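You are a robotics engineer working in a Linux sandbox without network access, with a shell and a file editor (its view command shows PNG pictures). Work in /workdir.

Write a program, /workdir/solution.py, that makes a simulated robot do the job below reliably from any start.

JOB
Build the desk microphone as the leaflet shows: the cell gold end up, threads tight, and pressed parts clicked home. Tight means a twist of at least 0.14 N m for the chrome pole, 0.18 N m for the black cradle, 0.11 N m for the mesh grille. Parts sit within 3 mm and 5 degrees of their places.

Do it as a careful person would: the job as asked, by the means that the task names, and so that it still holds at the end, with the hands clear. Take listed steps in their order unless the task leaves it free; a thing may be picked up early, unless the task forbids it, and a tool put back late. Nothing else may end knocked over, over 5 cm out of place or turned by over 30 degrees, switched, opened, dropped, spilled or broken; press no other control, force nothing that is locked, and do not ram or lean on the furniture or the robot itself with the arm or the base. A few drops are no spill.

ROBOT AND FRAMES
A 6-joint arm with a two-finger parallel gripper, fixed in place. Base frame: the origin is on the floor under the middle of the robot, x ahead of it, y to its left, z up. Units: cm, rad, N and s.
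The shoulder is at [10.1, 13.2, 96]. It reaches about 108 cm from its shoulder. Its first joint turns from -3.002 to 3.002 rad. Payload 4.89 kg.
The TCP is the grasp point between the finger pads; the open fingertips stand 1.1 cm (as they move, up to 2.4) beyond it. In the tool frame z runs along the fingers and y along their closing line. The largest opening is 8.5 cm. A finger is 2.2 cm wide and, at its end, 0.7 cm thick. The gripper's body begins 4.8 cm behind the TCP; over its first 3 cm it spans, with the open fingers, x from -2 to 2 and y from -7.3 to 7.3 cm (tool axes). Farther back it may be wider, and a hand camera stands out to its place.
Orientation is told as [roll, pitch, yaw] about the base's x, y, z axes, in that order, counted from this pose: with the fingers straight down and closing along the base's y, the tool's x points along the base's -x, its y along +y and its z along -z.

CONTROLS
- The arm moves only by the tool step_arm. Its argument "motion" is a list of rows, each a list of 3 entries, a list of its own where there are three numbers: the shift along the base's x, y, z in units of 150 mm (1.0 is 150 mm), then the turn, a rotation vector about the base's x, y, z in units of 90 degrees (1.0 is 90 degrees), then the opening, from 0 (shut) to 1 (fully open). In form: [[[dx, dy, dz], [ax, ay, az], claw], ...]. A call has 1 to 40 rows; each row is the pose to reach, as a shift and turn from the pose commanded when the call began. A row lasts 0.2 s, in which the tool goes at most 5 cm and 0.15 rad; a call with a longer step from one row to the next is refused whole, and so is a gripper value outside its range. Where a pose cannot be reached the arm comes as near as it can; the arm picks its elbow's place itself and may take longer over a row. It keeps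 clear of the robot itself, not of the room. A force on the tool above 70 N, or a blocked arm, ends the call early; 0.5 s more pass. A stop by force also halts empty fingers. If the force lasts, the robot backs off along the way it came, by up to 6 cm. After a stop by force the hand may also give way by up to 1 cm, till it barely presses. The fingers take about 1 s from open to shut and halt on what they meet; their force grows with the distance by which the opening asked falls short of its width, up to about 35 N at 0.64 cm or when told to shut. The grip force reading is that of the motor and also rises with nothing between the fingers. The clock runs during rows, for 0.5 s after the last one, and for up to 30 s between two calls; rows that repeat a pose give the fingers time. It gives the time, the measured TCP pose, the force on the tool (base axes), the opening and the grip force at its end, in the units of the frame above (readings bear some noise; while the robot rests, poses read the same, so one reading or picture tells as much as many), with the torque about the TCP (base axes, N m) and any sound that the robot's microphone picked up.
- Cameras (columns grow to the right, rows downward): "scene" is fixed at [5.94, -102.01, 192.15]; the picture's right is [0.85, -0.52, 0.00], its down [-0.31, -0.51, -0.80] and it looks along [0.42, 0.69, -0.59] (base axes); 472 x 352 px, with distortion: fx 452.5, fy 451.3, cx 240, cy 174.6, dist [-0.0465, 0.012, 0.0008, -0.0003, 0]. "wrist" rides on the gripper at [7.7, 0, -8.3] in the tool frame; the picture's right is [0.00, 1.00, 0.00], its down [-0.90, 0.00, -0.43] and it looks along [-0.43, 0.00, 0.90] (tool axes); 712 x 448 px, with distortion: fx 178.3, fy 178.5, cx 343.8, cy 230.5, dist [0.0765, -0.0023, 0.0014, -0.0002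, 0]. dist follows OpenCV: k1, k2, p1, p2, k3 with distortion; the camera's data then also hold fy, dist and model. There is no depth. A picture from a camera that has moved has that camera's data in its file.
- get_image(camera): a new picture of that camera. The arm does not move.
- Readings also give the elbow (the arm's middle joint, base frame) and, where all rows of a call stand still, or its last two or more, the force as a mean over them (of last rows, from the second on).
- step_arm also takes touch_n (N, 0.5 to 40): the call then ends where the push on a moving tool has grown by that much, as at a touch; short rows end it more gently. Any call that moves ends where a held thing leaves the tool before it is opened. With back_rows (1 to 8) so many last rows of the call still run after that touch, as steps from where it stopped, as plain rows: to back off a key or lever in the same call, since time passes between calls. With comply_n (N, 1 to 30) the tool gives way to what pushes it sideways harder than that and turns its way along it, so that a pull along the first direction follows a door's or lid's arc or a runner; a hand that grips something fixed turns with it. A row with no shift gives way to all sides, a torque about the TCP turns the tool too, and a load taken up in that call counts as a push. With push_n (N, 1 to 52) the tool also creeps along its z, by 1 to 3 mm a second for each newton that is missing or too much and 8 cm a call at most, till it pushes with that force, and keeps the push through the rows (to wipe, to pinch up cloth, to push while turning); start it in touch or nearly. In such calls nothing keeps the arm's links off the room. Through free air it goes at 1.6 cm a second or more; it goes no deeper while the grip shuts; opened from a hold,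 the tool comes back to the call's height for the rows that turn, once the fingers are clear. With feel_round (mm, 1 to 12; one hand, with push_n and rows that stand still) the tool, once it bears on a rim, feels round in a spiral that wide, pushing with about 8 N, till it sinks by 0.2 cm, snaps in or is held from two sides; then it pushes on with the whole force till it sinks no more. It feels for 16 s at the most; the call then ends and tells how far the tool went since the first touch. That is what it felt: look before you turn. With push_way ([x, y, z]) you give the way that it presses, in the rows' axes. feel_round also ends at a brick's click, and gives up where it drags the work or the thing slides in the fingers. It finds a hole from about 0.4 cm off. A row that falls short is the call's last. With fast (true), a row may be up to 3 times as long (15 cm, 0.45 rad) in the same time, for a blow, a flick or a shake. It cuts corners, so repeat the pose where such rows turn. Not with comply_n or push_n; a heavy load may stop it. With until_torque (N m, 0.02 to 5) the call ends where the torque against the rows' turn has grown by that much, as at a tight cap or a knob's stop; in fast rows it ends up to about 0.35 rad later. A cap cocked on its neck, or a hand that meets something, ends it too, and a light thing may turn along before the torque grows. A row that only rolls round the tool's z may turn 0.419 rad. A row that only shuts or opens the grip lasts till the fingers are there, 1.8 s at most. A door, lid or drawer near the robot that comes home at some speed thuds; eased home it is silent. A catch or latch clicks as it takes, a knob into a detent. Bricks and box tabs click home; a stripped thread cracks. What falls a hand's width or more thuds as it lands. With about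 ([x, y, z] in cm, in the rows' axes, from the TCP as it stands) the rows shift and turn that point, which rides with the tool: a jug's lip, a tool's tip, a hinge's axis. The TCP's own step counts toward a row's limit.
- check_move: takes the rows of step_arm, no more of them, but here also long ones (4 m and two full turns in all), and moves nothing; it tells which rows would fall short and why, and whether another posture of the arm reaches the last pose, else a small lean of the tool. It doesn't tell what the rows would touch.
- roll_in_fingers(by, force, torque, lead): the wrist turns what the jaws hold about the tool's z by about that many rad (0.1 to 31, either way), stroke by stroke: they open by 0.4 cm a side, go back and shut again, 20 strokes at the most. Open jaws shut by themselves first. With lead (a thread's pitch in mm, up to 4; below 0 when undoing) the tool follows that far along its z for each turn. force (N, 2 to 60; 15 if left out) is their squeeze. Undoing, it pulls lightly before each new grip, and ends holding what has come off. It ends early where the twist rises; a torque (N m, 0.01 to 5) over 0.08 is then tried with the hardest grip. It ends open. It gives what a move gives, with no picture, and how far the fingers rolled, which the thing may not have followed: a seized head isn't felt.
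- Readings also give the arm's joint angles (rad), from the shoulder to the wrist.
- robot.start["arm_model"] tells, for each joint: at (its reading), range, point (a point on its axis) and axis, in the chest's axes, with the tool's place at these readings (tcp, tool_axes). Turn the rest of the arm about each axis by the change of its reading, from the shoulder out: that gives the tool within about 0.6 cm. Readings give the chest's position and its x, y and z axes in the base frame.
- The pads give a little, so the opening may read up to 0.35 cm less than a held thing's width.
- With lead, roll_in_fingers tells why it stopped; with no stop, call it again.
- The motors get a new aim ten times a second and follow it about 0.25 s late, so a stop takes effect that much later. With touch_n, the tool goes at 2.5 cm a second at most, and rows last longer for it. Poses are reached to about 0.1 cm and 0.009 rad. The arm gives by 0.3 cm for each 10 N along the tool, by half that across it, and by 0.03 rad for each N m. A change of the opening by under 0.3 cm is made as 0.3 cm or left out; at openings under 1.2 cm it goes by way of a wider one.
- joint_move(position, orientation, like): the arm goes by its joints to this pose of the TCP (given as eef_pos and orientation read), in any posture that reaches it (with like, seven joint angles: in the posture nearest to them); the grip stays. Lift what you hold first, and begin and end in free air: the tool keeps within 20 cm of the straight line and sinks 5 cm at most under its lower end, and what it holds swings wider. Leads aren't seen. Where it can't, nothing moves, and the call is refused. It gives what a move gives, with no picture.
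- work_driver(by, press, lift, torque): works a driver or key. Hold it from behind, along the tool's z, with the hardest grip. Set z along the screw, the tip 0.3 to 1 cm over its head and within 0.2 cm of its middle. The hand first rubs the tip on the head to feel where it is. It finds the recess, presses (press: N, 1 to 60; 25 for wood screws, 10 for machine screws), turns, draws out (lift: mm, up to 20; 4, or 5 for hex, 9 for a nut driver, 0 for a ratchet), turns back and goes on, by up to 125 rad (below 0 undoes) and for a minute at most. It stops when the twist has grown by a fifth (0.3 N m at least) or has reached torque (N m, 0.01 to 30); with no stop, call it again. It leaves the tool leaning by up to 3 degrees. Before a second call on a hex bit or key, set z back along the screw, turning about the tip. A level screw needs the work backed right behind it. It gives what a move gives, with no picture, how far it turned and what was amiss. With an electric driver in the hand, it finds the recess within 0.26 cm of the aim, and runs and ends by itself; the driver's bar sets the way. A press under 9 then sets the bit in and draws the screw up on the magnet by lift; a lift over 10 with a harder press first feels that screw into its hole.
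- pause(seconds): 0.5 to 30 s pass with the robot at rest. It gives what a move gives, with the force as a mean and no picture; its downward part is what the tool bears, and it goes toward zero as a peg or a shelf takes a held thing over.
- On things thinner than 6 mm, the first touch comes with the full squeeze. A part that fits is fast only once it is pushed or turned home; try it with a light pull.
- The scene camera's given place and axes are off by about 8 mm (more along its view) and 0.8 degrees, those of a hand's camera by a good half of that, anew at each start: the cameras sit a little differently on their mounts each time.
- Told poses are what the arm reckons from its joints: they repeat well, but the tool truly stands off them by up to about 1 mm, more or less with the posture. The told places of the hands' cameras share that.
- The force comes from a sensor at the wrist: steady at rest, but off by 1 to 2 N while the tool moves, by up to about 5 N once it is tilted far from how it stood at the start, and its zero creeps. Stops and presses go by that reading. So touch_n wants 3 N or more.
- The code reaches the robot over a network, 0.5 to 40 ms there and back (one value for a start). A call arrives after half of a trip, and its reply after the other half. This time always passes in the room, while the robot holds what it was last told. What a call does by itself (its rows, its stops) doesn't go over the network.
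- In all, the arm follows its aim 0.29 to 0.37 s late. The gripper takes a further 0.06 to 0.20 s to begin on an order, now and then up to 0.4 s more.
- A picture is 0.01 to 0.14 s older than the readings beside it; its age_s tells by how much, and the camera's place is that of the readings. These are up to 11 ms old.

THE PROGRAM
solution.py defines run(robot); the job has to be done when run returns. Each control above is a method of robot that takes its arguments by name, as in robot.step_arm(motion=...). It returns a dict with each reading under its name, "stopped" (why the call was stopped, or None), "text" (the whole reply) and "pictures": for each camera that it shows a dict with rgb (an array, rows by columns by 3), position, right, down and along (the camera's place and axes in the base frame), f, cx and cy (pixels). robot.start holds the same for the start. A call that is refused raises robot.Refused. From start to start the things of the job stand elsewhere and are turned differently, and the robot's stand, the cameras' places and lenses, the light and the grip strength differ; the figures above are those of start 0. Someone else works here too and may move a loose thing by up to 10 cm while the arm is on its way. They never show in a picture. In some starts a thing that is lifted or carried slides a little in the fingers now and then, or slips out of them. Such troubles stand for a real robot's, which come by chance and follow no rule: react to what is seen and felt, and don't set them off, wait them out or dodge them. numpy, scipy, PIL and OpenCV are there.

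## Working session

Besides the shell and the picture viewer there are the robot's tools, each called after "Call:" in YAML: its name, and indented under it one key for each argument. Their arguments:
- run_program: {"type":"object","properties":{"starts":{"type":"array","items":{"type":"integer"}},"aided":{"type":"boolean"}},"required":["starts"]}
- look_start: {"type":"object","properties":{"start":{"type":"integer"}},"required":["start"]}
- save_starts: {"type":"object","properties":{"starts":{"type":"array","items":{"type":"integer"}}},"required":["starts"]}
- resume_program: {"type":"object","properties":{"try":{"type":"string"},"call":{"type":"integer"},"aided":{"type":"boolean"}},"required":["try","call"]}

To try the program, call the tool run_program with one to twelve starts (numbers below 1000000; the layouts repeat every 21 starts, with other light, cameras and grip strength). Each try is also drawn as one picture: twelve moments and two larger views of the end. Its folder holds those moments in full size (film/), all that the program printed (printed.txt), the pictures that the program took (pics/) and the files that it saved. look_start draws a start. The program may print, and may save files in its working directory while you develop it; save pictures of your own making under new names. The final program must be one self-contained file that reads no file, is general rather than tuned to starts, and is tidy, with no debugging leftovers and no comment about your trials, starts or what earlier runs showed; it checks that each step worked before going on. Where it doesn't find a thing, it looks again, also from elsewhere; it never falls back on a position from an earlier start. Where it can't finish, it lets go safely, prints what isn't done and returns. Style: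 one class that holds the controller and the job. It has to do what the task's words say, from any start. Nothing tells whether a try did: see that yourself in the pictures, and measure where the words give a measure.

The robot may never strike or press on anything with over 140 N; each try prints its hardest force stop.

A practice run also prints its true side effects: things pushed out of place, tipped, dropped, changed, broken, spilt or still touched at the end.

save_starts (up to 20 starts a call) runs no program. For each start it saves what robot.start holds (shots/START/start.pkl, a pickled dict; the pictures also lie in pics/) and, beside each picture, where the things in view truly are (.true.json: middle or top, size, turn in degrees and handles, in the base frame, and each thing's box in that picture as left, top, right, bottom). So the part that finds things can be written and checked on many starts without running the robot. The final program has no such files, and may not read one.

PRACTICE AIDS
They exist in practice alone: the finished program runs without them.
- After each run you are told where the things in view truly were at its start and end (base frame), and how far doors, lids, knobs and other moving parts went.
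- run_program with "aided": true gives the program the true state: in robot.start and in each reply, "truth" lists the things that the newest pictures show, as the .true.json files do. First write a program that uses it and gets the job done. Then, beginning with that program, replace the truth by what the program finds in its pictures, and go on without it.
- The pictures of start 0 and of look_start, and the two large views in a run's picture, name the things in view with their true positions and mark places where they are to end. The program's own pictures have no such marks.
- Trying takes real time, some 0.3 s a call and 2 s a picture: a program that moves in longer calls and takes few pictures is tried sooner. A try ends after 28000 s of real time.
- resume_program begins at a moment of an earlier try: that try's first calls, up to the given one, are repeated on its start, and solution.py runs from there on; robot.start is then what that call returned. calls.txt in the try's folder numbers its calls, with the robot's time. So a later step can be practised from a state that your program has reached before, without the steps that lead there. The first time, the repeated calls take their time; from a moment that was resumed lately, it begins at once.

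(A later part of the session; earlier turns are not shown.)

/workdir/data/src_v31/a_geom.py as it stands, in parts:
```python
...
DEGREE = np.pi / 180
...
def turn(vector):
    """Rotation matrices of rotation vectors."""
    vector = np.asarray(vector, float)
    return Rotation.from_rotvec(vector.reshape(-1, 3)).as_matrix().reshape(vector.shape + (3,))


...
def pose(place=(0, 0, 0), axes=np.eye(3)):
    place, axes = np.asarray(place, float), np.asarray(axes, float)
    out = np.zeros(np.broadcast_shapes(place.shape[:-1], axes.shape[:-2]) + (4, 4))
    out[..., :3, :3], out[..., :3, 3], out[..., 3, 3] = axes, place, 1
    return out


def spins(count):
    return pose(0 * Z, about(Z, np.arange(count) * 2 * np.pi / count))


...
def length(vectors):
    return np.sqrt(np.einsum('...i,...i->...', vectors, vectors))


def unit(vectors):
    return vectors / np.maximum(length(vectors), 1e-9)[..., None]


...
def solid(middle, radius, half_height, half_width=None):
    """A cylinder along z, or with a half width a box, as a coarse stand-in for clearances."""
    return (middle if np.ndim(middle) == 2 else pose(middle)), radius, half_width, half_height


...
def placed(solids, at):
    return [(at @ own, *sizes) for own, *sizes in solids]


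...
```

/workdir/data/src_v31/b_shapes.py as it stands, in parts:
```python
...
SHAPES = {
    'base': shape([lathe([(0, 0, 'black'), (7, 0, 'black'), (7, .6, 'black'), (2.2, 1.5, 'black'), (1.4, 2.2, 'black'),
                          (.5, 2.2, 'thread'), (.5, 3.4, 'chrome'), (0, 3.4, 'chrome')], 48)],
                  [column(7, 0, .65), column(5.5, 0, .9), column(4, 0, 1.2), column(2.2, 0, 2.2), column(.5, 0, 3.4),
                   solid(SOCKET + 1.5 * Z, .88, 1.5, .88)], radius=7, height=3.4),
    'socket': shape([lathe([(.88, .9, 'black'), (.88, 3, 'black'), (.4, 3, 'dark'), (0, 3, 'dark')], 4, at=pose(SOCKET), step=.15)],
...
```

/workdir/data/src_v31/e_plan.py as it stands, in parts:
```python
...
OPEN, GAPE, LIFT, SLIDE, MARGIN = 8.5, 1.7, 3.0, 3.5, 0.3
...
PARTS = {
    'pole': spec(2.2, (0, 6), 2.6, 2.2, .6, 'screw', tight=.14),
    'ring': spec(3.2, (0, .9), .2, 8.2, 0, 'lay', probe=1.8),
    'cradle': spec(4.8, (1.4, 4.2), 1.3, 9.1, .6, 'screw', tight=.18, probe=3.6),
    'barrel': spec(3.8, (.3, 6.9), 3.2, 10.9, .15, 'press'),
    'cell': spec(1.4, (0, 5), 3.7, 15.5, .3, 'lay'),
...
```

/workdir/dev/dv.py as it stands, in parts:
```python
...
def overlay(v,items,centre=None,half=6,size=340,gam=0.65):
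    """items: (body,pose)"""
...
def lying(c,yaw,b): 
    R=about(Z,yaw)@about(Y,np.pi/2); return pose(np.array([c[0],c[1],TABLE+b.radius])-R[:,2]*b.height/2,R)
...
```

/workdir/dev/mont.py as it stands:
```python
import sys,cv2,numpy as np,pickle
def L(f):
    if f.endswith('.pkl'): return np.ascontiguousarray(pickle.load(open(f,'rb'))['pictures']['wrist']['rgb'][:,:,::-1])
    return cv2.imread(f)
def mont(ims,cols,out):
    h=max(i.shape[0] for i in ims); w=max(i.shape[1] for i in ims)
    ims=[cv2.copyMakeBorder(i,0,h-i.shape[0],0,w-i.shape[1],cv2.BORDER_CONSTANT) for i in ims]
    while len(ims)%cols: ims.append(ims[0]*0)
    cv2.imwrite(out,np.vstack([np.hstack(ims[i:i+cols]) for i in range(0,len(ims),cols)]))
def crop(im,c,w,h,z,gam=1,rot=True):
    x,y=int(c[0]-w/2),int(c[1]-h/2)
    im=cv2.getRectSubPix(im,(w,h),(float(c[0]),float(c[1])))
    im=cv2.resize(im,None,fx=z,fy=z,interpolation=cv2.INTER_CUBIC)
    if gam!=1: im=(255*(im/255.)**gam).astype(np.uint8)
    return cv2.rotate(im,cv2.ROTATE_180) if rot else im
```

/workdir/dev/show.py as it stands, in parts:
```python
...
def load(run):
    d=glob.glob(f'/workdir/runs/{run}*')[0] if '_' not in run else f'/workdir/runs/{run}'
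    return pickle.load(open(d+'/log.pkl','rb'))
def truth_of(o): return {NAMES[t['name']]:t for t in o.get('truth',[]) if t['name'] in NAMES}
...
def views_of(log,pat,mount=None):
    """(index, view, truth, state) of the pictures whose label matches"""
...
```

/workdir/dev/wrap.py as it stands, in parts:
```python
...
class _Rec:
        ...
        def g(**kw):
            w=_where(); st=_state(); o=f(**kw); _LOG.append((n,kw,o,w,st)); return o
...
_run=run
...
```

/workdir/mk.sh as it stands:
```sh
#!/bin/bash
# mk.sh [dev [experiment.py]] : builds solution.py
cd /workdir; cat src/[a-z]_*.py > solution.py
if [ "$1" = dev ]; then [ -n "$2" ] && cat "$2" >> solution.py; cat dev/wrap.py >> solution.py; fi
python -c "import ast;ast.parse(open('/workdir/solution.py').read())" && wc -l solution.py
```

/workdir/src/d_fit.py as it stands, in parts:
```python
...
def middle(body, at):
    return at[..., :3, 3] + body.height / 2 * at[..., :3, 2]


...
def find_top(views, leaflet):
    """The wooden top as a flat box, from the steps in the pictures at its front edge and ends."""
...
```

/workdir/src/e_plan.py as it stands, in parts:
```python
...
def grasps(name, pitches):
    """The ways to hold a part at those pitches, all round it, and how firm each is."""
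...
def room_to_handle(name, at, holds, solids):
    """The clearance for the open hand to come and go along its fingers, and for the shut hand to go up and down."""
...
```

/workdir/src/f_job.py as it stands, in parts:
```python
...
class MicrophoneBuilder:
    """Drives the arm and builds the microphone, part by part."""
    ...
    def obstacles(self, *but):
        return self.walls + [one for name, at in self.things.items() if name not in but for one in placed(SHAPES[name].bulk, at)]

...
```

```bash
cd /workdir/dev; cat > inject.py <<'E'


# ===== practice only: lets go of carried parts now and then to exercise the recovery =====
_P={'pole':.3,'ring':.3,'cradle':.3,'barrel':.3,'cell':.3,'capsule':.3,'grille':.3,'shield':1}
class _Inj:
    def __init__(s,r):
        s.r=r; s.start=r.start; s.Refused=r.Refused
        s.rng=np.random.default_rng(int(r.start['pictures']['wrist']['rgb'].sum())); s.left={n:(s.rng.integers(2,26 if n=='shield' else 34) if s.rng.random()<p else 1e9) for n,p in _P.items()}
    def __getattr__(s,n): return getattr(s.r,n)
    def step_arm(s,motion,**kw):
        b=_B[0]; n=b.held
        if n and not kw and len(motion)>1:
            s.left[n]-=len(motion)-3
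            if s.left[n]<0:
                k=max(1,len(motion)-3+s.left[n]); s.left[n]=1e9
                s.r.step_arm(motion=motion[:k]); w=(PARTS[n].width+.8)/OPEN
                s.r.step_arm(motion=[[[0,0,0],[0,0,0],w]]); s.r.step_arm(motion=[[[0,0,0],[0,0,0],w]]*2)
                o=s.r.step_arm(motion=[[[0,0,0],[0,0,0],0]]); o['stopped']='the held thing left the tool'; o['text']+=' left the tool (injected)'
                return o
        return s.r.step_arm(motion=motion,**kw)
def EXPERIMENT(robot): _run(_Inj(robot))
E
cd ..; ./mk.sh dev dev/inject.py
```

```text
1603 solution.py
```

Call:
run_program:
  starts: [75,76,77,78,79,80,81,82,83,89,91,95]
  aided: true

```text
start 75: the program ran to its end; ended at 2093 s after 760 calls; force stops 0; side effects: none; picture: runs/032_start75/film.png
truly, at the start (base frame, cm): round stand base middle [78.8, 9.8, 81.7], turned -77.0 degrees; red damping ring middle [72.7, 31.0, 80.4], turned -56.0 degrees; green cell middle [75.2, -7.4, 82.5], turned 120.0 degrees; chrome pole middle [85.3, -7.8, 81.1], turned 79.0 degrees; black cradle middle [73.2, 44.1, 82.1], turned -47.0 degrees; microphone barrel middle [81.2, 35.3, 81.9], turned -154.0 degrees; gold topped capsule middle [70.5, 22.4, 81.5], turned -177.0 degrees; mesh grille middle [80.4, 25.7, 82.1], turned 91.0 degrees; pop shield middle [74.0, -23.0, 92.1], turned 0.0 degrees
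truly, at the end (base frame, cm): round stand base middle [78.9, 9.7, 81.7], turned -77.0 degrees; red damping ring middle [79.0, 9.7, 88.7], turned -59.0 degrees; chrome pole middle [78.9, 9.7, 86.2], turned 60.0 degrees; black cradle middle [78.9, 9.7, 91.2], turned 32.0 degrees; microphone barrel middle [78.9, 9.7, 95.2], turned 179.0 degrees; mesh grille middle [78.9, 9.7, 100.6], turned 11.0 degrees; pop shield middle [80.2, 4.3, 93.1], turned -74.0 degrees; oak parts block middle [74.2, -17.8, 81.1], turned -92.0 degrees
truly, parts that move: top sideboard drawer slides from 0 (shut) to 308 (open) mm: 0 at the start, 0 to 0 on the way, 0 at the end; left sideboard door turns from 0 (shut) to 108 (open) degrees: 0 at the start, 0 to 0 on the way, 0 at the end
shield: the shield has slipped
The microphone is built.
calls 629 pics 130 cpu 326 wall 1879

start 76: the program ran to its end; ended at 2677 s after 1003 calls; force stops 0; side effects: mk grille on the floor; picture: runs/032_start76/film.png
truly, at the start (base frame, cm): round stand base middle [80.4, 16.4, 81.7], turned -91.0 degrees; red damping ring middle [88.3, -7.1, 80.4], turned 33.0 degrees; green cell middle [83.4, -2.9, 82.5], turned 77.0 degrees; chrome pole middle [82.5, 6.6, 81.1], turned 3.0 degrees; black cradle middle [72.6, 38.5, 82.1], turned -101.0 degrees; microphone barrel middle [82.7, 44.5, 81.9], turned -123.0 degrees; gold topped capsule middle [74.1, 48.2, 81.5], turned 19.0 degrees; mesh grille middle [80.0, 35.0, 82.6], turned -94.0 degrees; pop shield middle [73.9, -9.2, 92.1], turned -17.0 degrees; oak parts block middle [75.4, -4.2, 81.1], turned -107.0 degrees
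truly, at the end (base frame, cm): round stand base middle [80.2, 22.6, 81.7], turned -88.0 degrees; red damping ring middle [80.2, 22.6, 88.7], turned 35.0 degrees; chrome pole middle [80.2, 22.6, 86.2], turned -143.0 degrees; black cradle middle [80.2, 22.6, 91.2], turned 41.0 degrees; microphone barrel middle [80.2, 22.6, 95.2], turned -76.0 degrees; gold topped capsule middle [80.2, 22.6, 100.2], turned 19.0 degrees; mesh grille middle [34.3, -68.3, 2.2], turned 85.0 degrees; pop shield middle [73.9, -9.2, 92.1], turned -17.0 degrees
truly, parts that move: top sideboard drawer slides from 0 (shut) to 308 (open) mm: 0 at the start, 0 to 0 on the way, 0 at the end; left sideboard door turns from 0 (shut) to 108 (open) degrees: 0 at the start, 0 to 0 on the way, 0 at the end
pole: the base is not where it was
pole: the pole has slipped
cradle: the cradle has slipped
cradle: the cradle is not on the base
grille: the grille has slipped
grille: the grille is not where it was
grille: the grille is not where it was
grille: the grille is not where it was
grille: the grille is not where it was
grille: the grille is not where it was
grille: the grille is not where it was
grille: the grille is not where it was
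Not done: grille, shield.
calls 739 pics 261 cpu 374 wall 2034

start 77: the program ran to its end; ended at 2524 s after 893 calls; force stops 0; side effects: none; picture: runs/032_start77/film.png
truly, at the start (base frame, cm): round stand base middle [83.0, 7.4, 81.7], turned -94.0 degrees; red damping ring middle [90.7, -6.8, 80.5], turned 75.0 degrees; green cell middle [81.9, -5.9, 82.5], turned 68.0 degrees; chrome pole middle [84.0, -5.8, 81.1], turned -24.0 degrees; black cradle middle [85.0, 32.8, 82.1], turned -153.0 degrees; microphone barrel middle [79.9, 41.8, 81.9], turned -28.0 degrees; gold topped capsule middle [82.3, 25.4, 81.5], turned -152.0 degrees; mesh grille middle [89.6, 22.1, 82.1], turned -91.0 degrees; pop shield middle [78.7, -22.7, 92.1], turned -7.0 degrees; oak parts block middle [79.3, -17.6, 81.1], turned -97.0 degrees
truly, at the end (base frame, cm): round stand base middle [83.1, 7.4, 81.7], turned -95.0 degrees; red damping ring middle [83.2, 7.4, 88.7], turned 66.0 degrees; chrome pole middle [83.1, 7.4, 86.2], turned 177.0 degrees; black cradle middle [83.1, 7.4, 91.2], turned -41.0 degrees; microphone barrel middle [83.1, 7.4, 95.2], turned -114.0 degrees; mesh grille middle [83.1, 7.4, 100.6], turned -74.0 degrees; pop shield middle [82.7, 1.9, 93.1], turned 84.0 degrees
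truly, parts that move: top sideboard drawer slides from 0 (shut) to 308 (open) mm: 0 at the start, 0 to 0 on the way, 0 at the end; left sideboard door turns from 0 (shut) to 108 (open) degrees: 0 at the start, 0 to 0 on the way, 0 at the end
cradle: the cradle has slipped
shield: the shield has slipped
shield: the shield cannot be got at
shield: the shield cannot be got at
shield: the shield cannot be got at
The microphone is built.
calls 699 pics 192 cpu 612 wall 2340

start 78: the program ran to its end; ended at 1250 s after 447 calls; force stops 0; side effects: none; picture: runs/032_start78/film.png
truly, at the start (base frame, cm): round stand base middle [80.9, 6.4, 81.7], turned -90.0 degrees; red damping ring middle [83.0, -8.3, 80.4], turned 162.0 degrees; green cell middle [92.3, -19.0, 82.5], turned -164.0 degrees; chrome pole middle [87.9, -19.8, 81.1], turned 82.0 degrees; black cradle middle [79.0, 25.9, 82.1], turned -102.0 degrees; microphone barrel middle [80.9, 35.3, 81.9], turned 72.0 degrees; gold topped capsule middle [74.1, 17.3, 81.5], turned -45.0 degrees; mesh grille middle [82.7, 18.3, 82.1], turned 25.0 degrees; pop shield middle [74.1, -16.8, 92.1], turned 6.0 degrees
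truly, at the end (base frame, cm): round stand base middle [80.9, 6.5, 81.7], turned -90.0 degrees; red damping ring middle [86.5, 0.4, 80.9], turned 133.0 degrees; green cell middle [92.3, -19.0, 82.5], turned -164.0 degrees; chrome pole middle [80.9, 6.5, 86.2], turned -107.0 degrees; black cradle middle [79.0, 25.9, 82.1], turned -102.0 degrees; microphone barrel middle [80.9, 35.3, 81.9], turned 72.0 degrees; gold topped capsule middle [74.1, 17.3, 81.5], turned -45.0 degrees; mesh grille middle [82.7, 18.3, 82.1], turned 25.0 degrees; pop shield middle [74.1, -16.8, 92.1], turned 6.0 degrees; oak parts block middle [73.6, -11.7, 81.1], turned -84.0 degrees
truly, parts that move: top sideboard drawer slides from 0 (shut) to 308 (open) mm: 0 at the start, 0 to 0 on the way, 0 at the end
ring: the ring has slipped
ring: the ring cannot be got at
ring: the ring cannot be got at
ring: the ring cannot be got at
ring: the ring cannot be got at
ring: the ring cannot be got at
ring: the ring cannot be got at
ring: the ring cannot be got at
Not done: ring, cradle, barrel, cell, capsule, grille, shield.
calls 313 pics 133 cpu 262 wall 1286

start 79: the program ran to its end; ended at 2010 s after 773 calls; force stops 0; side effects: none; picture: runs/032_start79/film.png
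truly, at the start (base frame, cm): round stand base middle [89.0, 5.5, 81.7], turned -100.0 degrees; red damping ring middle [91.4, -26.0, 80.4], turned -103.0 degrees; green cell middle [80.4, -7.5, 82.5], turned 6.0 degrees; chrome pole middle [91.0, -13.7, 81.1], turned -74.0 degrees; black cradle middle [82.0, 19.7, 82.1], turned -103.0 degrees; microphone barrel middle [93.1, 25.0, 84.3], turned -65.0 degrees; gold topped capsule middle [87.0, 30.4, 81.5], turned -51.0 degrees; mesh grille middle [91.1, 18.5, 82.6], turned -95.0 degrees; pop shield middle [83.6, -26.1, 92.1], turned -4.0 degrees
truly, at the end (base frame, cm): round stand base middle [89.1, 5.5, 81.7], turned -100.0 degrees; red damping ring middle [89.1, 5.6, 88.7], turned -93.0 degrees; chrome pole middle [89.1, 5.5, 86.2], turned 107.0 degrees; black cradle middle [89.1, 5.5, 91.2], turned 21.0 degrees; microphone barrel middle [89.1, 5.5, 95.2], turned -92.0 degrees; mesh grille middle [89.1, 5.5, 100.6], turned 64.0 degrees; pop shield middle [88.1, 0.1, 93.1], turned 79.0 degrees
truly, parts that move: top sideboard drawer slides from 0 (shut) to 308 (open) mm: 0 at the start, 0 to 0 on the way, 0 at the end; left sideboard door turns from 0 (shut) to 108 (open) degrees: 0 at the start, 0 to 0 on the way, 0 at the end
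pole: the pole has slipped
shield: the shield has slipped
shield: the shield cannot be got at
The microphone is built.
calls 622 pics 149 cpu 341 wall 1940

start 80: the program ran to its end; ended at 2501 s after 946 calls; force stops 0; side effects: none; picture: runs/032_start80/film.png
truly, at the start (base frame, cm): round stand base middle [47.6, 64.0, 81.7], turned -54.0 degrees; red damping ring middle [55.5, 46.9, 80.4], turned -125.0 degrees; green cell middle [72.8, 54.2, 82.5], turned 90.0 degrees; chrome pole middle [60.9, 37.3, 81.1], turned -91.0 degrees; black cradle middle [40.2, 75.3, 82.1], turned -28.0 degrees; microphone barrel middle [34.6, 83.4, 81.9], turned 9.0 degrees; gold topped capsule middle [28.3, 73.2, 81.5], turned 14.0 degrees; mesh grille middle [23.5, 82.7, 82.1], turned 87.0 degrees; pop shield middle [69.4, 46.8, 92.1], turned 61.0 degrees
truly, at the end (base frame, cm): round stand base middle [47.5, 63.9, 81.7], turned -55.0 degrees; red damping ring middle [47.5, 63.9, 88.7], turned -129.0 degrees; chrome pole middle [47.5, 63.9, 86.2], turned 108.0 degrees; black cradle middle [47.5, 63.9, 91.2], turned 110.0 degrees; microphone barrel middle [47.5, 63.9, 95.2], turned -89.0 degrees; mesh grille middle [47.5, 63.9, 100.6], turned -18.0 degrees; pop shield middle [50.7, 59.3, 93.1], turned -56.0 degrees
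truly, parts that move: top sideboard drawer slides from 0 (shut) to 308 (open) mm: 0 at the start, 0 to 0 on the way, 0 at the end; left sideboard door turns from 0 (shut) to 108 (open) degrees: 0 at the start, 0 to 0 on the way, 0 at the end
pole: the pole has slipped
ring: the ring has slipped
cradle: the cradle has slipped
capsule: the capsule has slipped
shield: the shield has slipped
The microphone is built.
calls 757 pics 184 cpu 284 wall 1853

start 81: the program ran to its end; ended at 2086 s after 808 calls; force stops 0; side effects: mk capsule on the floor; picture: runs/032_start81/film.png
truly, at the start (base frame, cm): round stand base middle [89.0, 12.6, 81.7], turned -154.0 degrees; red damping ring middle [82.5, 0.0, 80.4], turned 7.0 degrees; green cell middle [94.6, -10.9, 82.5], turned -169.0 degrees; chrome pole middle [95.0, -2.4, 81.1], turned -106.0 degrees; black cradle middle [84.0, 26.4, 82.1], turned -179.0 degrees; microphone barrel middle [84.2, 43.0, 81.9], turned -114.0 degrees; gold topped capsule middle [83.2, 34.4, 81.5], turned 139.0 degrees; mesh grille middle [93.5, 27.8, 82.6], turned -87.0 degrees; pop shield middle [87.8, -13.7, 92.1], turned 0.0 degrees
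truly, at the end (base frame, cm): round stand base middle [89.1, 12.5, 81.7], turned -154.0 degrees; red damping ring middle [89.0, 12.5, 88.7], turned 5.0 degrees; green cell middle [89.1, 12.5, 98.0], turned -86.0 degrees; chrome pole middle [89.1, 12.5, 86.2], turned -29.0 degrees; black cradle middle [89.1, 12.5, 91.2], turned -47.0 degrees; microphone barrel middle [89.1, 12.5, 95.2], turned -144.0 degrees; gold topped capsule middle [70.7, 25.6, 1.5], turned 138.0 degrees; mesh grille middle [93.5, 27.8, 82.6], turned -87.0 degrees; pop shield middle [87.8, -13.7, 92.1], turned 0.0 degrees
truly, parts that move: top sideboard drawer slides from 0 (shut) to 308 (open) mm: 0 at the start, 0 to 0 on the way, 0 at the end; left sideboard door turns from 0 (shut) to 108 (open) degrees: 0 at the start, 0 to 0 on the way, 0 at the end; right sideboard door turns from 0 (shut) to 108 (open) degrees: 0 at the start, 0 to 0 on the way, 0 at the end
cradle: the cradle has slipped
barrel: the barrel has slipped
cell: the cell has slipped
capsule: the capsule has slipped
capsule: the capsule is not where it was
capsule: the capsule is not where it was
capsule: the capsule is not where it was
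capsule: the capsule is not where it was
capsule: the capsule is not where it was
capsule: the capsule is not where it was
capsule: the capsule is not where it was
Not done: capsule, grille, shield.
calls 597 pics 207 cpu 316 wall 1824

start 82: the program ran to its end; ended at 878 s after 322 calls; force stops 0; side effects: none; picture: runs/032_start82/film.png
truly, at the start (base frame, cm): round stand base middle [89.6, 11.0, 81.7], turned -79.0 degrees; red damping ring middle [95.3, -7.2, 80.4], turned -36.0 degrees; green cell middle [94.6, -15.5, 82.5], turned -96.0 degrees; chrome pole middle [87.7, -2.8, 81.1], turned -36.0 degrees; black cradle middle [83.5, 25.8, 82.1], turned -111.0 degrees; microphone barrel middle [82.9, 42.2, 81.9], turned -123.0 degrees; gold topped capsule middle [88.9, 35.1, 81.5], turned 168.0 degrees; mesh grille middle [92.2, 28.8, 82.1], turned 15.0 degrees; pop shield middle [88.6, -19.1, 92.1], turned 9.0 degrees
truly, at the end (base frame, cm): round stand base middle [89.6, 11.0, 81.7], turned -79.0 degrees; red damping ring middle [95.3, -7.2, 80.4], turned -36.0 degrees; green cell middle [94.6, -15.5, 82.5], turned -96.0 degrees; chrome pole middle [97.8, 12.3, 81.1], turned -180.0 degrees; black cradle middle [83.5, 25.8, 82.1], turned -111.0 degrees; microphone barrel middle [82.9, 42.2, 81.9], turned -123.0 degrees; gold topped capsule middle [88.9, 35.1, 81.5], turned 168.0 degrees; mesh grille middle [92.2, 28.8, 82.1], turned 15.0 degrees; pop shield middle [88.6, -19.1, 92.1], turned 9.0 degrees
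truly, parts that move: top sideboard drawer slides from 0 (shut) to 308 (open) mm: 0 at the start, 0 to 0 on the way, 0 at the end
pole: the pole has slipped
pole: the pole cannot be got at
pole: the pole cannot be got at
pole: the pole cannot be got at
pole: the pole cannot be got at
pole: the fingers have not got hold of the pole
pole: the pole cannot be got at
pole: the pole cannot be got at
Not done: pole, ring, cradle, barrel, cell, capsule, grille, shield.
calls 189 pics 132 cpu 248 wall 1086

start 83: the program ran to its end; ended at 3152 s after 1077 calls; force stops 0; side effects: none; picture: runs/032_start83/film.png
truly, at the start (base frame, cm): round stand base middle [80.1, 16.9, 81.7], turned -87.0 degrees; red damping ring middle [87.5, -10.2, 80.4], turned -136.0 degrees; green cell middle [74.3, -12.2, 82.5], turned -90.0 degrees; chrome pole middle [77.5, -20.1, 81.1], turned 176.0 degrees; black cradle middle [76.3, 28.5, 82.1], turned -85.0 degrees; microphone barrel middle [76.1, 37.9, 81.9], turned 80.0 degrees; gold topped capsule middle [71.9, 48.2, 81.5], turned 22.0 degrees; mesh grille middle [83.5, 30.1, 82.1], turned 35.0 degrees; pop shield middle [78.7, -5.9, 92.1], turned 1.0 degrees
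truly, at the end (base frame, cm): round stand base middle [80.1, 16.7, 81.7], turned -88.0 degrees; red damping ring middle [80.1, 16.7, 88.7], turned -153.0 degrees; chrome pole middle [80.1, 16.7, 86.2], turned 54.0 degrees; black cradle middle [80.1, 16.7, 91.2], turned 6.0 degrees; microphone barrel middle [80.1, 16.7, 95.2], turned -177.0 degrees; mesh grille middle [80.1, 16.7, 100.6], turned 18.0 degrees; pop shield middle [79.7, 13.2, 81.8], turned 155.0 degrees; oak parts block middle [78.6, -0.7, 81.1], turned -89.0 degrees
truly, parts that move: top sideboard drawer slides from 0 (shut) to 308 (open) mm: 0 at the start, 0 to 0 on the way, 0 at the end; left sideboard door turns from 0 (shut) to 108 (open) degrees: 0 at the start, 0 to 0 on the way, 0 at the end
pole: the pole has slipped
shield: the shield has slipped
shield: the shield cannot be got at
shield: the shield cannot be got at
shield: the shield cannot be got at
shield: the shield cannot be got at
shield: the shield cannot be got at
shield: the shield cannot be got at
shield: the shield cannot be got at
Not done: shield.
calls 817 pics 258 cpu 885 wall 2729

start 89: the program ran to its end; ended at 1623 s after 628 calls; force stops 0; side effects: pens pencil5 was pushed out of place; pens pen3 was pushed out of place; picture: runs/032_start89/film.png
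truly, at the start (base frame, cm): round stand base middle [83.0, 17.4, 81.7], turned 11.0 degrees; red damping ring middle [88.3, 4.0, 80.4], turned -19.0 degrees; green cell middle [77.2, 5.1, 82.5], turned 178.0 degrees; chrome pole middle [74.6, -4.9, 81.1], turned 100.0 degrees; black cradle middle [78.9, 33.1, 82.1], turned -79.0 degrees; microphone barrel middle [86.1, 41.6, 81.9], turned 12.0 degrees; gold topped capsule middle [76.3, 40.7, 81.5], turned 143.0 degrees; mesh grille middle [88.2, 32.0, 82.1], turned 47.0 degrees; pop shield middle [81.6, -9.0, 92.1], turned 1.0 degrees
truly, at the end (base frame, cm): round stand base middle [83.1, 17.4, 81.7], turned 11.0 degrees; green cell middle [77.2, 5.1, 82.5], turned 178.0 degrees; chrome pole middle [83.1, 17.4, 86.2], turned -96.0 degrees; black cradle middle [83.1, 17.4, 91.2], turned 84.0 degrees; microphone barrel middle [99.6, 0.2, 81.9], turned -88.0 degrees; gold topped capsule middle [76.3, 40.7, 81.5], turned 143.0 degrees; mesh grille middle [88.2, 32.0, 82.1], turned 47.0 degrees; pop shield middle [81.6, -9.0, 92.1], turned 1.0 degrees; oak parts block middle [81.5, -3.8, 81.1], turned -89.0 degrees
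truly, parts that move: top sideboard drawer slides from 0 (shut) to 308 (open) mm: 0 at the start, 0 to 0 on the way, 0 at the end; left sideboard door turns from 0 (shut) to 108 (open) degrees: 0 at the start, 0 to 0 on the way, 0 at the end
cradle: the cradle has slipped
barrel: the barrel has slipped
barrel: the barrel cannot be got at
barrel: the barrel cannot be got at
barrel: the barrel cannot be got at
barrel: the barrel cannot be got at
barrel: the barrel cannot be got at
barrel: the barrel cannot be got at
barrel: the barrel cannot be got at
Not done: barrel, cell, capsule, grille, shield.
calls 467 pics 159 cpu 266 wall 1497

start 91: the program ran to its end; ended at 3284 s after 1244 calls; force stops 0; side effects: mk shield on the floor; picture: runs/032_start91/film.png
truly, at the start (base frame, cm): round stand base middle [88.0, 11.9, 81.7], turned -82.0 degrees; red damping ring middle [94.9, -24.3, 80.4], turned -153.0 degrees; green cell middle [91.3, -14.2, 82.5], turned 22.0 degrees; chrome pole middle [99.0, -11.3, 81.1], turned 28.0 degrees; black cradle middle [82.7, 25.0, 82.1], turned -175.0 degrees; microphone barrel middle [93.0, 37.1, 81.9], turned -167.0 degrees; gold topped capsule middle [83.8, 38.2, 81.5], turned 96.0 degrees; mesh grille middle [91.2, 28.6, 82.6], turned -86.0 degrees; pop shield middle [84.8, -15.6, 92.1], turned -7.0 degrees; oak parts block middle [85.5, -10.5, 81.1], turned -97.0 degrees
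truly, at the end (base frame, cm): round stand base middle [88.1, 12.0, 81.7], turned -83.0 degrees; red damping ring middle [88.1, 12.0, 88.7], turned -149.0 degrees; chrome pole middle [88.1, 12.0, 86.2], turned -18.0 degrees; black cradle middle [88.1, 12.0, 91.2], turned 58.0 degrees; microphone barrel middle [88.1, 12.0, 95.2], turned -179.0 degrees; mesh grille middle [88.1, 12.0, 100.6], turned -126.0 degrees; pop shield middle [46.8, -21.9, 0.6], turned -76.0 degrees
truly, parts that move: top sideboard drawer slides from 0 (shut) to 308 (open) mm: 0 at the start, 0 to 0 on the way, 0 at the end; left sideboard door turns from 0 (shut) to 108 (open) degrees: 0 at the start, 0 to 0 on the way, 0 at the end; right sideboard door turns from 0 (shut) to 108 (open) degrees: 0 at the start, 0 to 0 on the way, 0 at the end
cradle: the cradle has slipped
barrel: the barrel has slipped
grille: the grille has slipped
grille: the grille has slipped
shield: the shield has slipped
shield: the shield is not where it was
shield: the shield is not where it was
shield: the shield is not where it was
shield: the shield is not where it was
shield: the shield is not where it was
shield: the shield is not where it was
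shield: the shield is not where it was
Not done: shield.
calls 916 pics 323 cpu 428 wall 2277

start 95: the program ran to its end; ended at 2128 s after 800 calls; force stops 0; side effects: none; picture: runs/032_start95/film.png
truly, at the start (base frame, cm): round stand base middle [78.2, 10.6, 81.7], turned 14.0 degrees; red damping ring middle [85.2, -10.0, 80.4], turned -109.0 degrees; green cell middle [78.9, -2.2, 82.5], turned -27.0 degrees; chrome pole middle [71.5, -9.9, 81.1], turned -50.0 degrees; black cradle middle [74.6, 24.2, 82.1], turned -74.0 degrees; microphone barrel middle [69.8, 41.4, 81.9], turned -31.0 degrees; gold topped capsule middle [73.3, 32.2, 81.5], turned -21.0 degrees; mesh grille middle [82.5, 32.7, 82.1], turned 97.0 degrees; pop shield middle [77.9, -17.7, 92.1], turned -1.0 degrees; oak parts block middle [78.0, -12.5, 81.1], turned -91.0 degrees
truly, at the end (base frame, cm): round stand base middle [78.3, 10.6, 81.7], turned 13.0 degrees; red damping ring middle [78.3, 10.6, 88.7], turned -118.0 degrees; green cell middle [78.2, 10.6, 98.0], turned -27.0 degrees; chrome pole middle [78.3, 10.6, 86.2], turned -114.0 degrees; black cradle middle [78.3, 10.6, 91.2], turned 58.0 degrees; microphone barrel middle [78.3, 10.6, 95.2], turned -119.0 degrees; gold topped capsule middle [88.3, 18.4, 81.5], turned 90.0 degrees; mesh grille middle [82.5, 32.7, 82.1], turned 97.0 degrees; pop shield middle [77.9, -17.7, 92.1], turned 1.0 degrees
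truly, parts that move: top sideboard drawer slides from 0 (shut) to 308 (open) mm: 0 at the start, 0 to 0 on the way, 0 at the end; left sideboard door turns from 0 (shut) to 108 (open) degrees: 0 at the start, 0 to 0 on the way, 0 at the end; right sideboard door turns from 0 (shut) to 108 (open) degrees: 0 at the start, 0 to 0 on the way, 0 at the end
barrel: the barrel has slipped
cell: the cell has slipped
capsule: the capsule has slipped
capsule: the capsule is not on the base
capsule: the capsule is not where it was
capsule: the capsule is not where it was
capsule: the capsule is not where it was
capsule: the capsule is not where it was
capsule: the capsule is not where it was
capsule: the capsule is not where it was
Not done: capsule, grille, shield.
calls 603 pics 194 cpu 306 wall 1829
```

```bash
cd /workdir/dev; python t42.py 032 2>&1 | cut -c5-
```

```text
start75 shield  low  5.6 edge 13.1 tilt   2 pitch 36 offer/travel     -> z 2.1 tilt 82 moved 5 edge 17.7
start76 pole    low  4.8 edge 14.3 tilt  39 pitch 18 set_down/travel  -> z 1.1 tilt 90 moved 5 edge 16.9
start76 cradle  low 13.8 edge 14.2 tilt   0 pitch  0 offer/travel     -> z 2.4 tilt 90 moved 22 edge 20.3
start76 grille  low 11.0 edge 12.7 tilt   0 pitch  0 offer/travel     -> z -77.8 tilt 90 moved 113 edge -33.5
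start77 cradle  low 10.7 edge 10.3 tilt   0 pitch  1 settle/glide     -> z 11.8 tilt 0 moved 0 edge 10.3
start77 shield  low  3.6 edge  9.9 tilt   0 pitch 38 settle/glide     -> z 1.8 tilt 91 moved 2 edge 10.8
start78 ring    low 11.6 edge 18.3 tilt   0 pitch  0 offer/travel     -> z 0.9 tilt 163 moved 1 edge 18.7
start79 pole    low  5.9 edge 12.7 tilt  90 pitch  0 set_down/travel  -> z 1.1 tilt 90 moved 3 edge 12.5
start79 shield  low  6.1 edge 10.3 tilt   0 pitch 38 offer/travel     -> z 1.9 tilt 87 moved 2 edge 11.3
start80 pole    low 28.9 edge 22.4 tilt  38 pitch 42 set_down/travel  -> z 1.1 tilt 90 moved 5 edge 26.8
start80 ring    low  2.0 edge  4.6 tilt   0 pitch  0 take/glide       -> z 0.4 tilt 0 moved 0 edge 4.6
start80 cradle  low  4.0 edge 15.8 tilt   0 pitch  0 offer/travel     -> z 2.1 tilt 0 moved 0 edge 15.7
start80 capsule low  3.2 edge  5.6 tilt   0 pitch  0 offer/travel     -> z 1.4 tilt 90 moved 0 edge 5.4
start80 shield  low 12.6 edge  5.9 tilt   0 pitch 38 offer/travel     -> z 0.6 tilt 91 moved 13 edge 8.7
start81 cradle  low 16.7 edge 11.3 tilt   0 pitch  0 offer/travel     -> z 11.8 tilt 0 moved 0 edge 11.2
start81 barrel  low  2.4 edge  6.8 tilt  30 pitch 27 set_down/travel  -> z 1.9 tilt 90 moved 3 edge 9.3
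start81 cell    low  4.1 edge 12.8 tilt   0 pitch  0 offer/travel     -> z 2.5 tilt 0 moved 0 edge 12.8
start81 capsule low 23.4 edge  5.5 tilt   0 pitch  0 offer/travel     -> z -78.5 tilt 0 moved 16 edge -7.1
start82 pole    low  7.8 edge 15.6 tilt   0 pitch  0 offer/travel     -> z 1.1 tilt 90 moved 7 edge 20.0
start83 pole    low  4.4 edge 15.3 tilt  80 pitch 30 set_down/travel  -> z 1.1 tilt 90 moved 0 edge 15.2
start83 shield  low 11.5 edge  7.3 tilt   5 pitch 33 offer/travel     -> z 1.8 tilt 89 moved 7 edge 11.9
start89 cradle  low  4.7 edge  7.2 tilt   0 pitch  0 offer/travel     -> z 2.1 tilt 0 moved 2 edge 6.5
start89 barrel  low 16.5 edge 19.5 tilt  23 pitch 41 set_down/travel  -> z 1.9 tilt 90 moved 7 edge 26.8
start91 cradle  low 13.8 edge 13.7 tilt   0 pitch  0 offer/travel     -> z 2.3 tilt 54 moved 8 edge 16.9
start91 barrel  low  5.1 edge  1.3 tilt  90 pitch  7 set_down/travel  -> z 1.9 tilt 90 moved 1 edge 2.0
start91 grille  low 10.3 edge  6.1 tilt   0 pitch  0 offer/travel     -> z 2.1 tilt 90 moved 16 edge 19.8
start91 grille  low  3.0 edge 10.9 tilt  90 pitch  7 set_down/travel  -> z 2.2 tilt 90 moved 10 edge 8.4
start91 shield  low 10.6 edge -3.4 tilt  11 pitch 27 offer/travel     -> z -79.4 tilt 91 moved 31 edge -31.0
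start95 barrel  low  2.9 edge 11.3 tilt  10 pitch 41 set_down/travel  -> z 1.9 tilt 90 moved 9 edge 4.4
start95 cell    low  4.1 edge 12.8 tilt   0 pitch  0 offer/travel     -> z 2.5 tilt 0 moved 0 edge 12.8
start95 capsule low 24.9 edge 12.4 tilt   0 pitch  1 offer/travel     -> z 1.5 tilt 180 moved 11 edge 20.5
```

```bash
cd /workdir/dev; cat > t48.py <<'E'
"""t48.py RUN:part ... : last close views with the noted pose"""
from show import *
rows=[]
for a in sys.argv[1:]:
    run,nm=a.split(':'); log=load(run); V=views_of(log,nm+'.*inspect')
    T={}; [T.update(truth_of(l[2])) for l in log if l[0]=='get_image']
    V=[v for v in V if length(middle(SHAPES[nm],v.st['things'][nm])-T[nm]['centre'])<4][-3:] or V[-3:]
    st=[l[4] for l in log if l[0]=='setback'][-1]; at=st['things'].get(nm,V[-1].st['things'][nm])
    print(a,T[nm],'noted',middle(SHAPES[nm],at),at[:3,2],[v.k for v in V])
    rows.append(np.hstack([overlay(v,[(SHAPES[nm],at)],centre=T[nm]['centre'],half=16 if nm=='shield' else 9,size=260) for v in (V*3)[:3]]))
rows+=[0*rows[0]]*(len(rows)%2)
cv2.imwrite('/tmp/a.png',np.vstack([np.hstack(rows[i:i+2]) for i in range(0,len(rows),2)]))
E
python t48.py 032_start78:ring 032_start82:pole 032_start83:shield 032_start89:barrel 032_start95:capsule 032_start77:shield
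```

```text
032_start78:ring {'name': 'red damping ring', 'centre': [86.5, 0.4, 80.9], 'size': [3.2, 3.2, 0.9], 'yaw': 133.0, 'tilt': 163, 'foot_top_z': [80.0, 81.8]} noted [86.42  0.79 80.45] [0. 0. 1.] [440, 442, 444]
032_start82:pole {'name': 'chrome pole', 'centre': [97.8, 12.3, 81.1], 'size': [2.2, 2.2, 7.9], 'yaw': -180.0, 'tilt': 90, 'foot_top_z': [79.8, 82.4]} noted [99.47 18.99 81.09] [ 0.09 -1.    0.  ] [281, 283, 285]
032_start83:shield {'name': 'pop shield', 'centre': [79.7, 13.2, 81.8], 'size': [1.6, 8.0, 22.7], 'yaw': 155.0, 'tilt': 89, 'foot_top_z': [80.7, 83.0]} noted [79.81 13.18 81.74] [0.89 0.46 0.01] [1069, 1071, 1073]
032_start89:barrel {'name': 'microphone barrel', 'centre': [99.6, 0.2, 81.9], 'size': [3.8, 3.8, 8.6], 'yaw': -88.0, 'tilt': 90, 'foot_top_z': [79.3, 84.5]} noted [99.55  0.29 81.88] [ 1.   -0.04  0.  ] [620, 622, 624]
032_start95:capsule {'name': 'gold topped capsule', 'centre': [88.3, 18.4, 81.5], 'size': [2.8, 2.8, 3.0], 'yaw': 90.0, 'tilt': 180, 'foot_top_z': [80.0, 83.0]} noted [ 67.15 -50.31  81.39] [-0.94 -0.35  0.  ] [791, 793, 795]
032_start77:shield {'name': 'pop shield', 'centre': [82.7, 1.9, 93.1], 'size': [1.6, 8.0, 22.7], 'yaw': 84.0, 'tilt': 0, 'foot_top_z': [81.7, 104.4]} noted [97.76  1.7  80.58] [-0.92  0.38  0.13] [836, 838, 840]
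```

View /tmp/a.png

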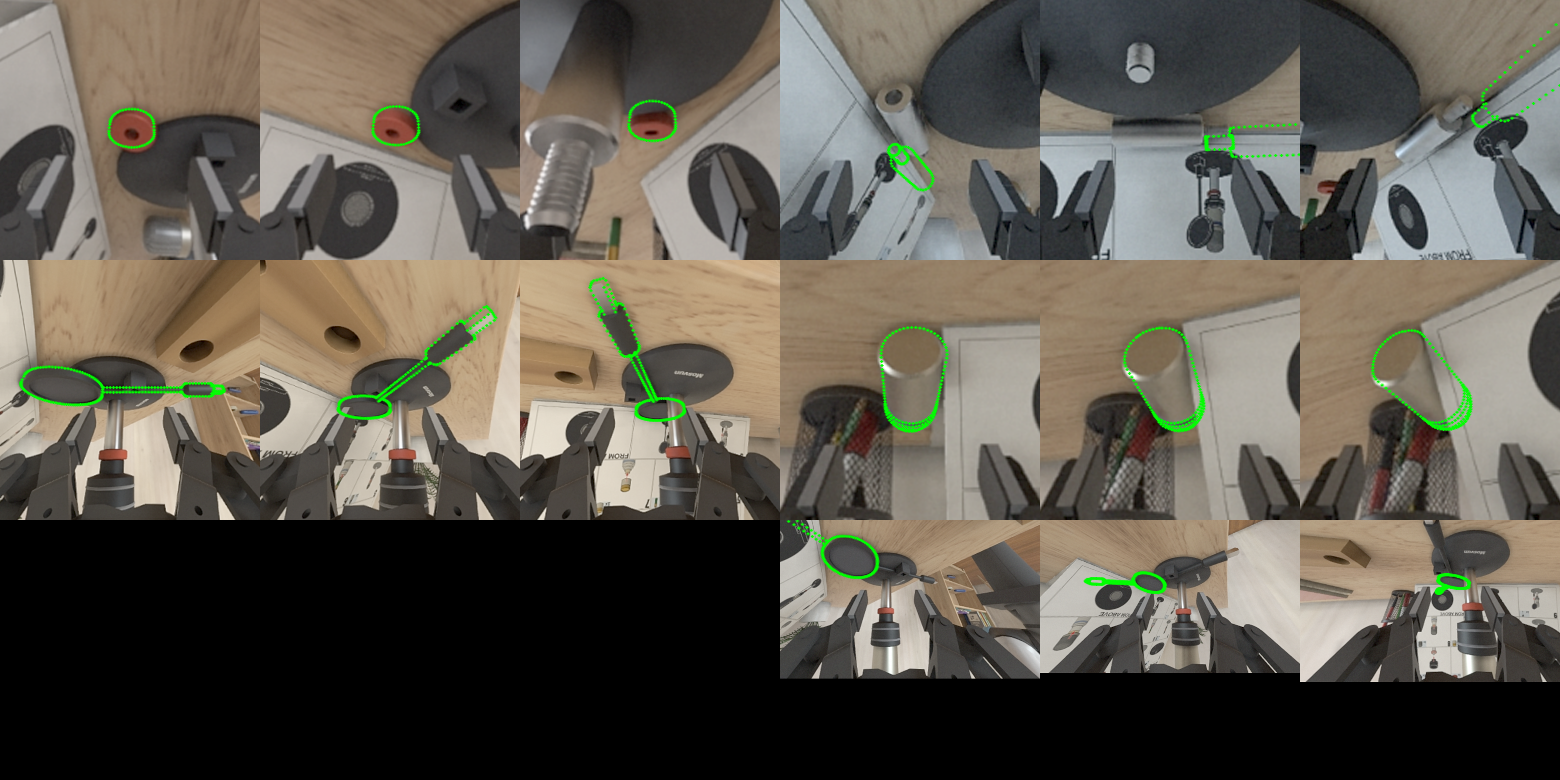

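```bash
cd /workdir/dev; cat > cases.py <<'E'
from show import *
def builder(run):
    log=load(run); st=[l[4] for l in log if l[0]=='setback'][-1]
    b=MicrophoneBuilder(SimpleNamespace(start={})); b.things=dict(st['things']); b.built=list(st['built'])
    V=views_of(log,'tour')[:8]; at,depth,width,_=b.top=find_top(V,b.things['leaflet'])
    b.walls=[solid(at @ pose((depth + 20) * X), 20, 200, 200)] + [solid(at @ pose(side * (width + 19) * Y), 200, 200, 20) for side in (-1, 1)]
    first=[l[4]['things']['shield'] for l in log if l[4] and 'shield' in l[4].get('things',{})][0]; b.stands=list(first@spins(12))
    return b,log
if __name__=='__main__':
    C={}
    for run,nm in (('032_start78','ring'),('032_start82','pole'),('032_start83','shield'),('032_start89','barrel')):
        b,log=builder(run)
        if nm=='pole': b.things[nm]=lying([97.8,12.3],np.pi/2,SHAPES[nm])
        if nm=='ring':
            out=unit((np.array([86.5,.4,80])-b.things['base'][:3,3])); R=turn(17*DEGREE*np.cross(Z,out)); b.things[nm]=pose(np.array([86.5,.4,80.9])-.45*R[:,2],R)
        C[nm]=(b.things,b.built,b.top,b.walls,b.stands)
    pickle.dump(C,open('../data/cases.pkl','wb'))
E
python cases.py; cat > t49.py <<'E'
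from dv import *
import dv
C=pickle.load(open('../data/cases.pkl','rb'))
def mk(nm):
    b=MicrophoneBuilder(SimpleNamespace(start={})); b.things,b.built,b.top,b.walls,b.stands=C[nm]; b.things=dict(b.things); return b
if __name__=='__main__':
  for nm in C:
    b=mk(nm); at=b.things[nm]; holds,firm=grasps(nm,sorted({s*p for p in (0,12,24,35,45,55,65,75,83,90,97,105,120,135,150,160) for s in(-1,1)}))
    for gape in (1.7,.9):
        dv.GAPE=gape; g=room_to_handle(nm,at,holds,b.obstacles(nm)); k=g.argmax(); t=at@holds[k]
        per={n:round(float(room_to_handle(nm,at,holds[k:k+1],placed(SHAPES[n].bulk,a))[0]),2) for n,a in b.things.items() if n!=nm}; free=room_to_handle(nm,at,holds[k:k+1],[])[0]
        print(nm,gape,'best %.2f n>0 %d'%(g[k],(g>0).sum()),'pitches',sorted(set(np.round(np.arccos(-holds[g>0,2,2])/DEGREE).astype(int).tolist())),'fingers',t[:3,2],'free %.2f'%free,{n:v for n,v in per.items() if v<free})
E
python t49.py
```

```text
ring 1.7 best 0.59 n>0 173 pitches [0, 24, 35, 45] fingers [ 0.5  -0.1  -0.86] free 1.40 {'base': 0.59, 'pole': 0.83}
ring 0.9 best 0.59 n>0 244 pitches [0, 12, 24, 35, 45] fingers [ 0.5  -0.1  -0.86] free 1.40 {'base': 0.59, 'pole': 0.83}
pole 1.7 best 0.13 n>0 42 pitches [83, 90, 97] fingers [ 0.13 -0.   -0.99] free 2.34 {'leaflet': 0.13, 'base': 0.13}
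pole 0.9 best 0.13 n>0 42 pitches [83, 90, 97] fingers [ 0.13 -0.   -0.99] free 2.34 {'leaflet': 0.41, 'base': 0.13}
shield 1.7 best 3.13 n>0 842 pitches [75, 83, 90, 97, 105, 120, 135, 150] fingers [ 0.19 -0.08 -0.98] free 3.45 {'block': 3.13}
shield 0.9 best 3.36 n>0 847 pitches [75, 83, 90, 97, 105, 120, 135, 150] fingers [ 0.19 -0.08 -0.98] free 3.45 {'block': 3.36}
barrel 1.7 best -0.48 n>0 0 pitches [] fingers [ 0.5  -0.02 -0.87] free 2.22 {'leaflet': -0.48, 'shield': 1.78, 'block': 1.62}
barrel 0.9 best -0.48 n>0 0 pitches [] fingers [ 0.5  -0.02 -0.87] free 2.22 {'leaflet': -0.48, 'shield': 1.78, 'block': 1.62}
```

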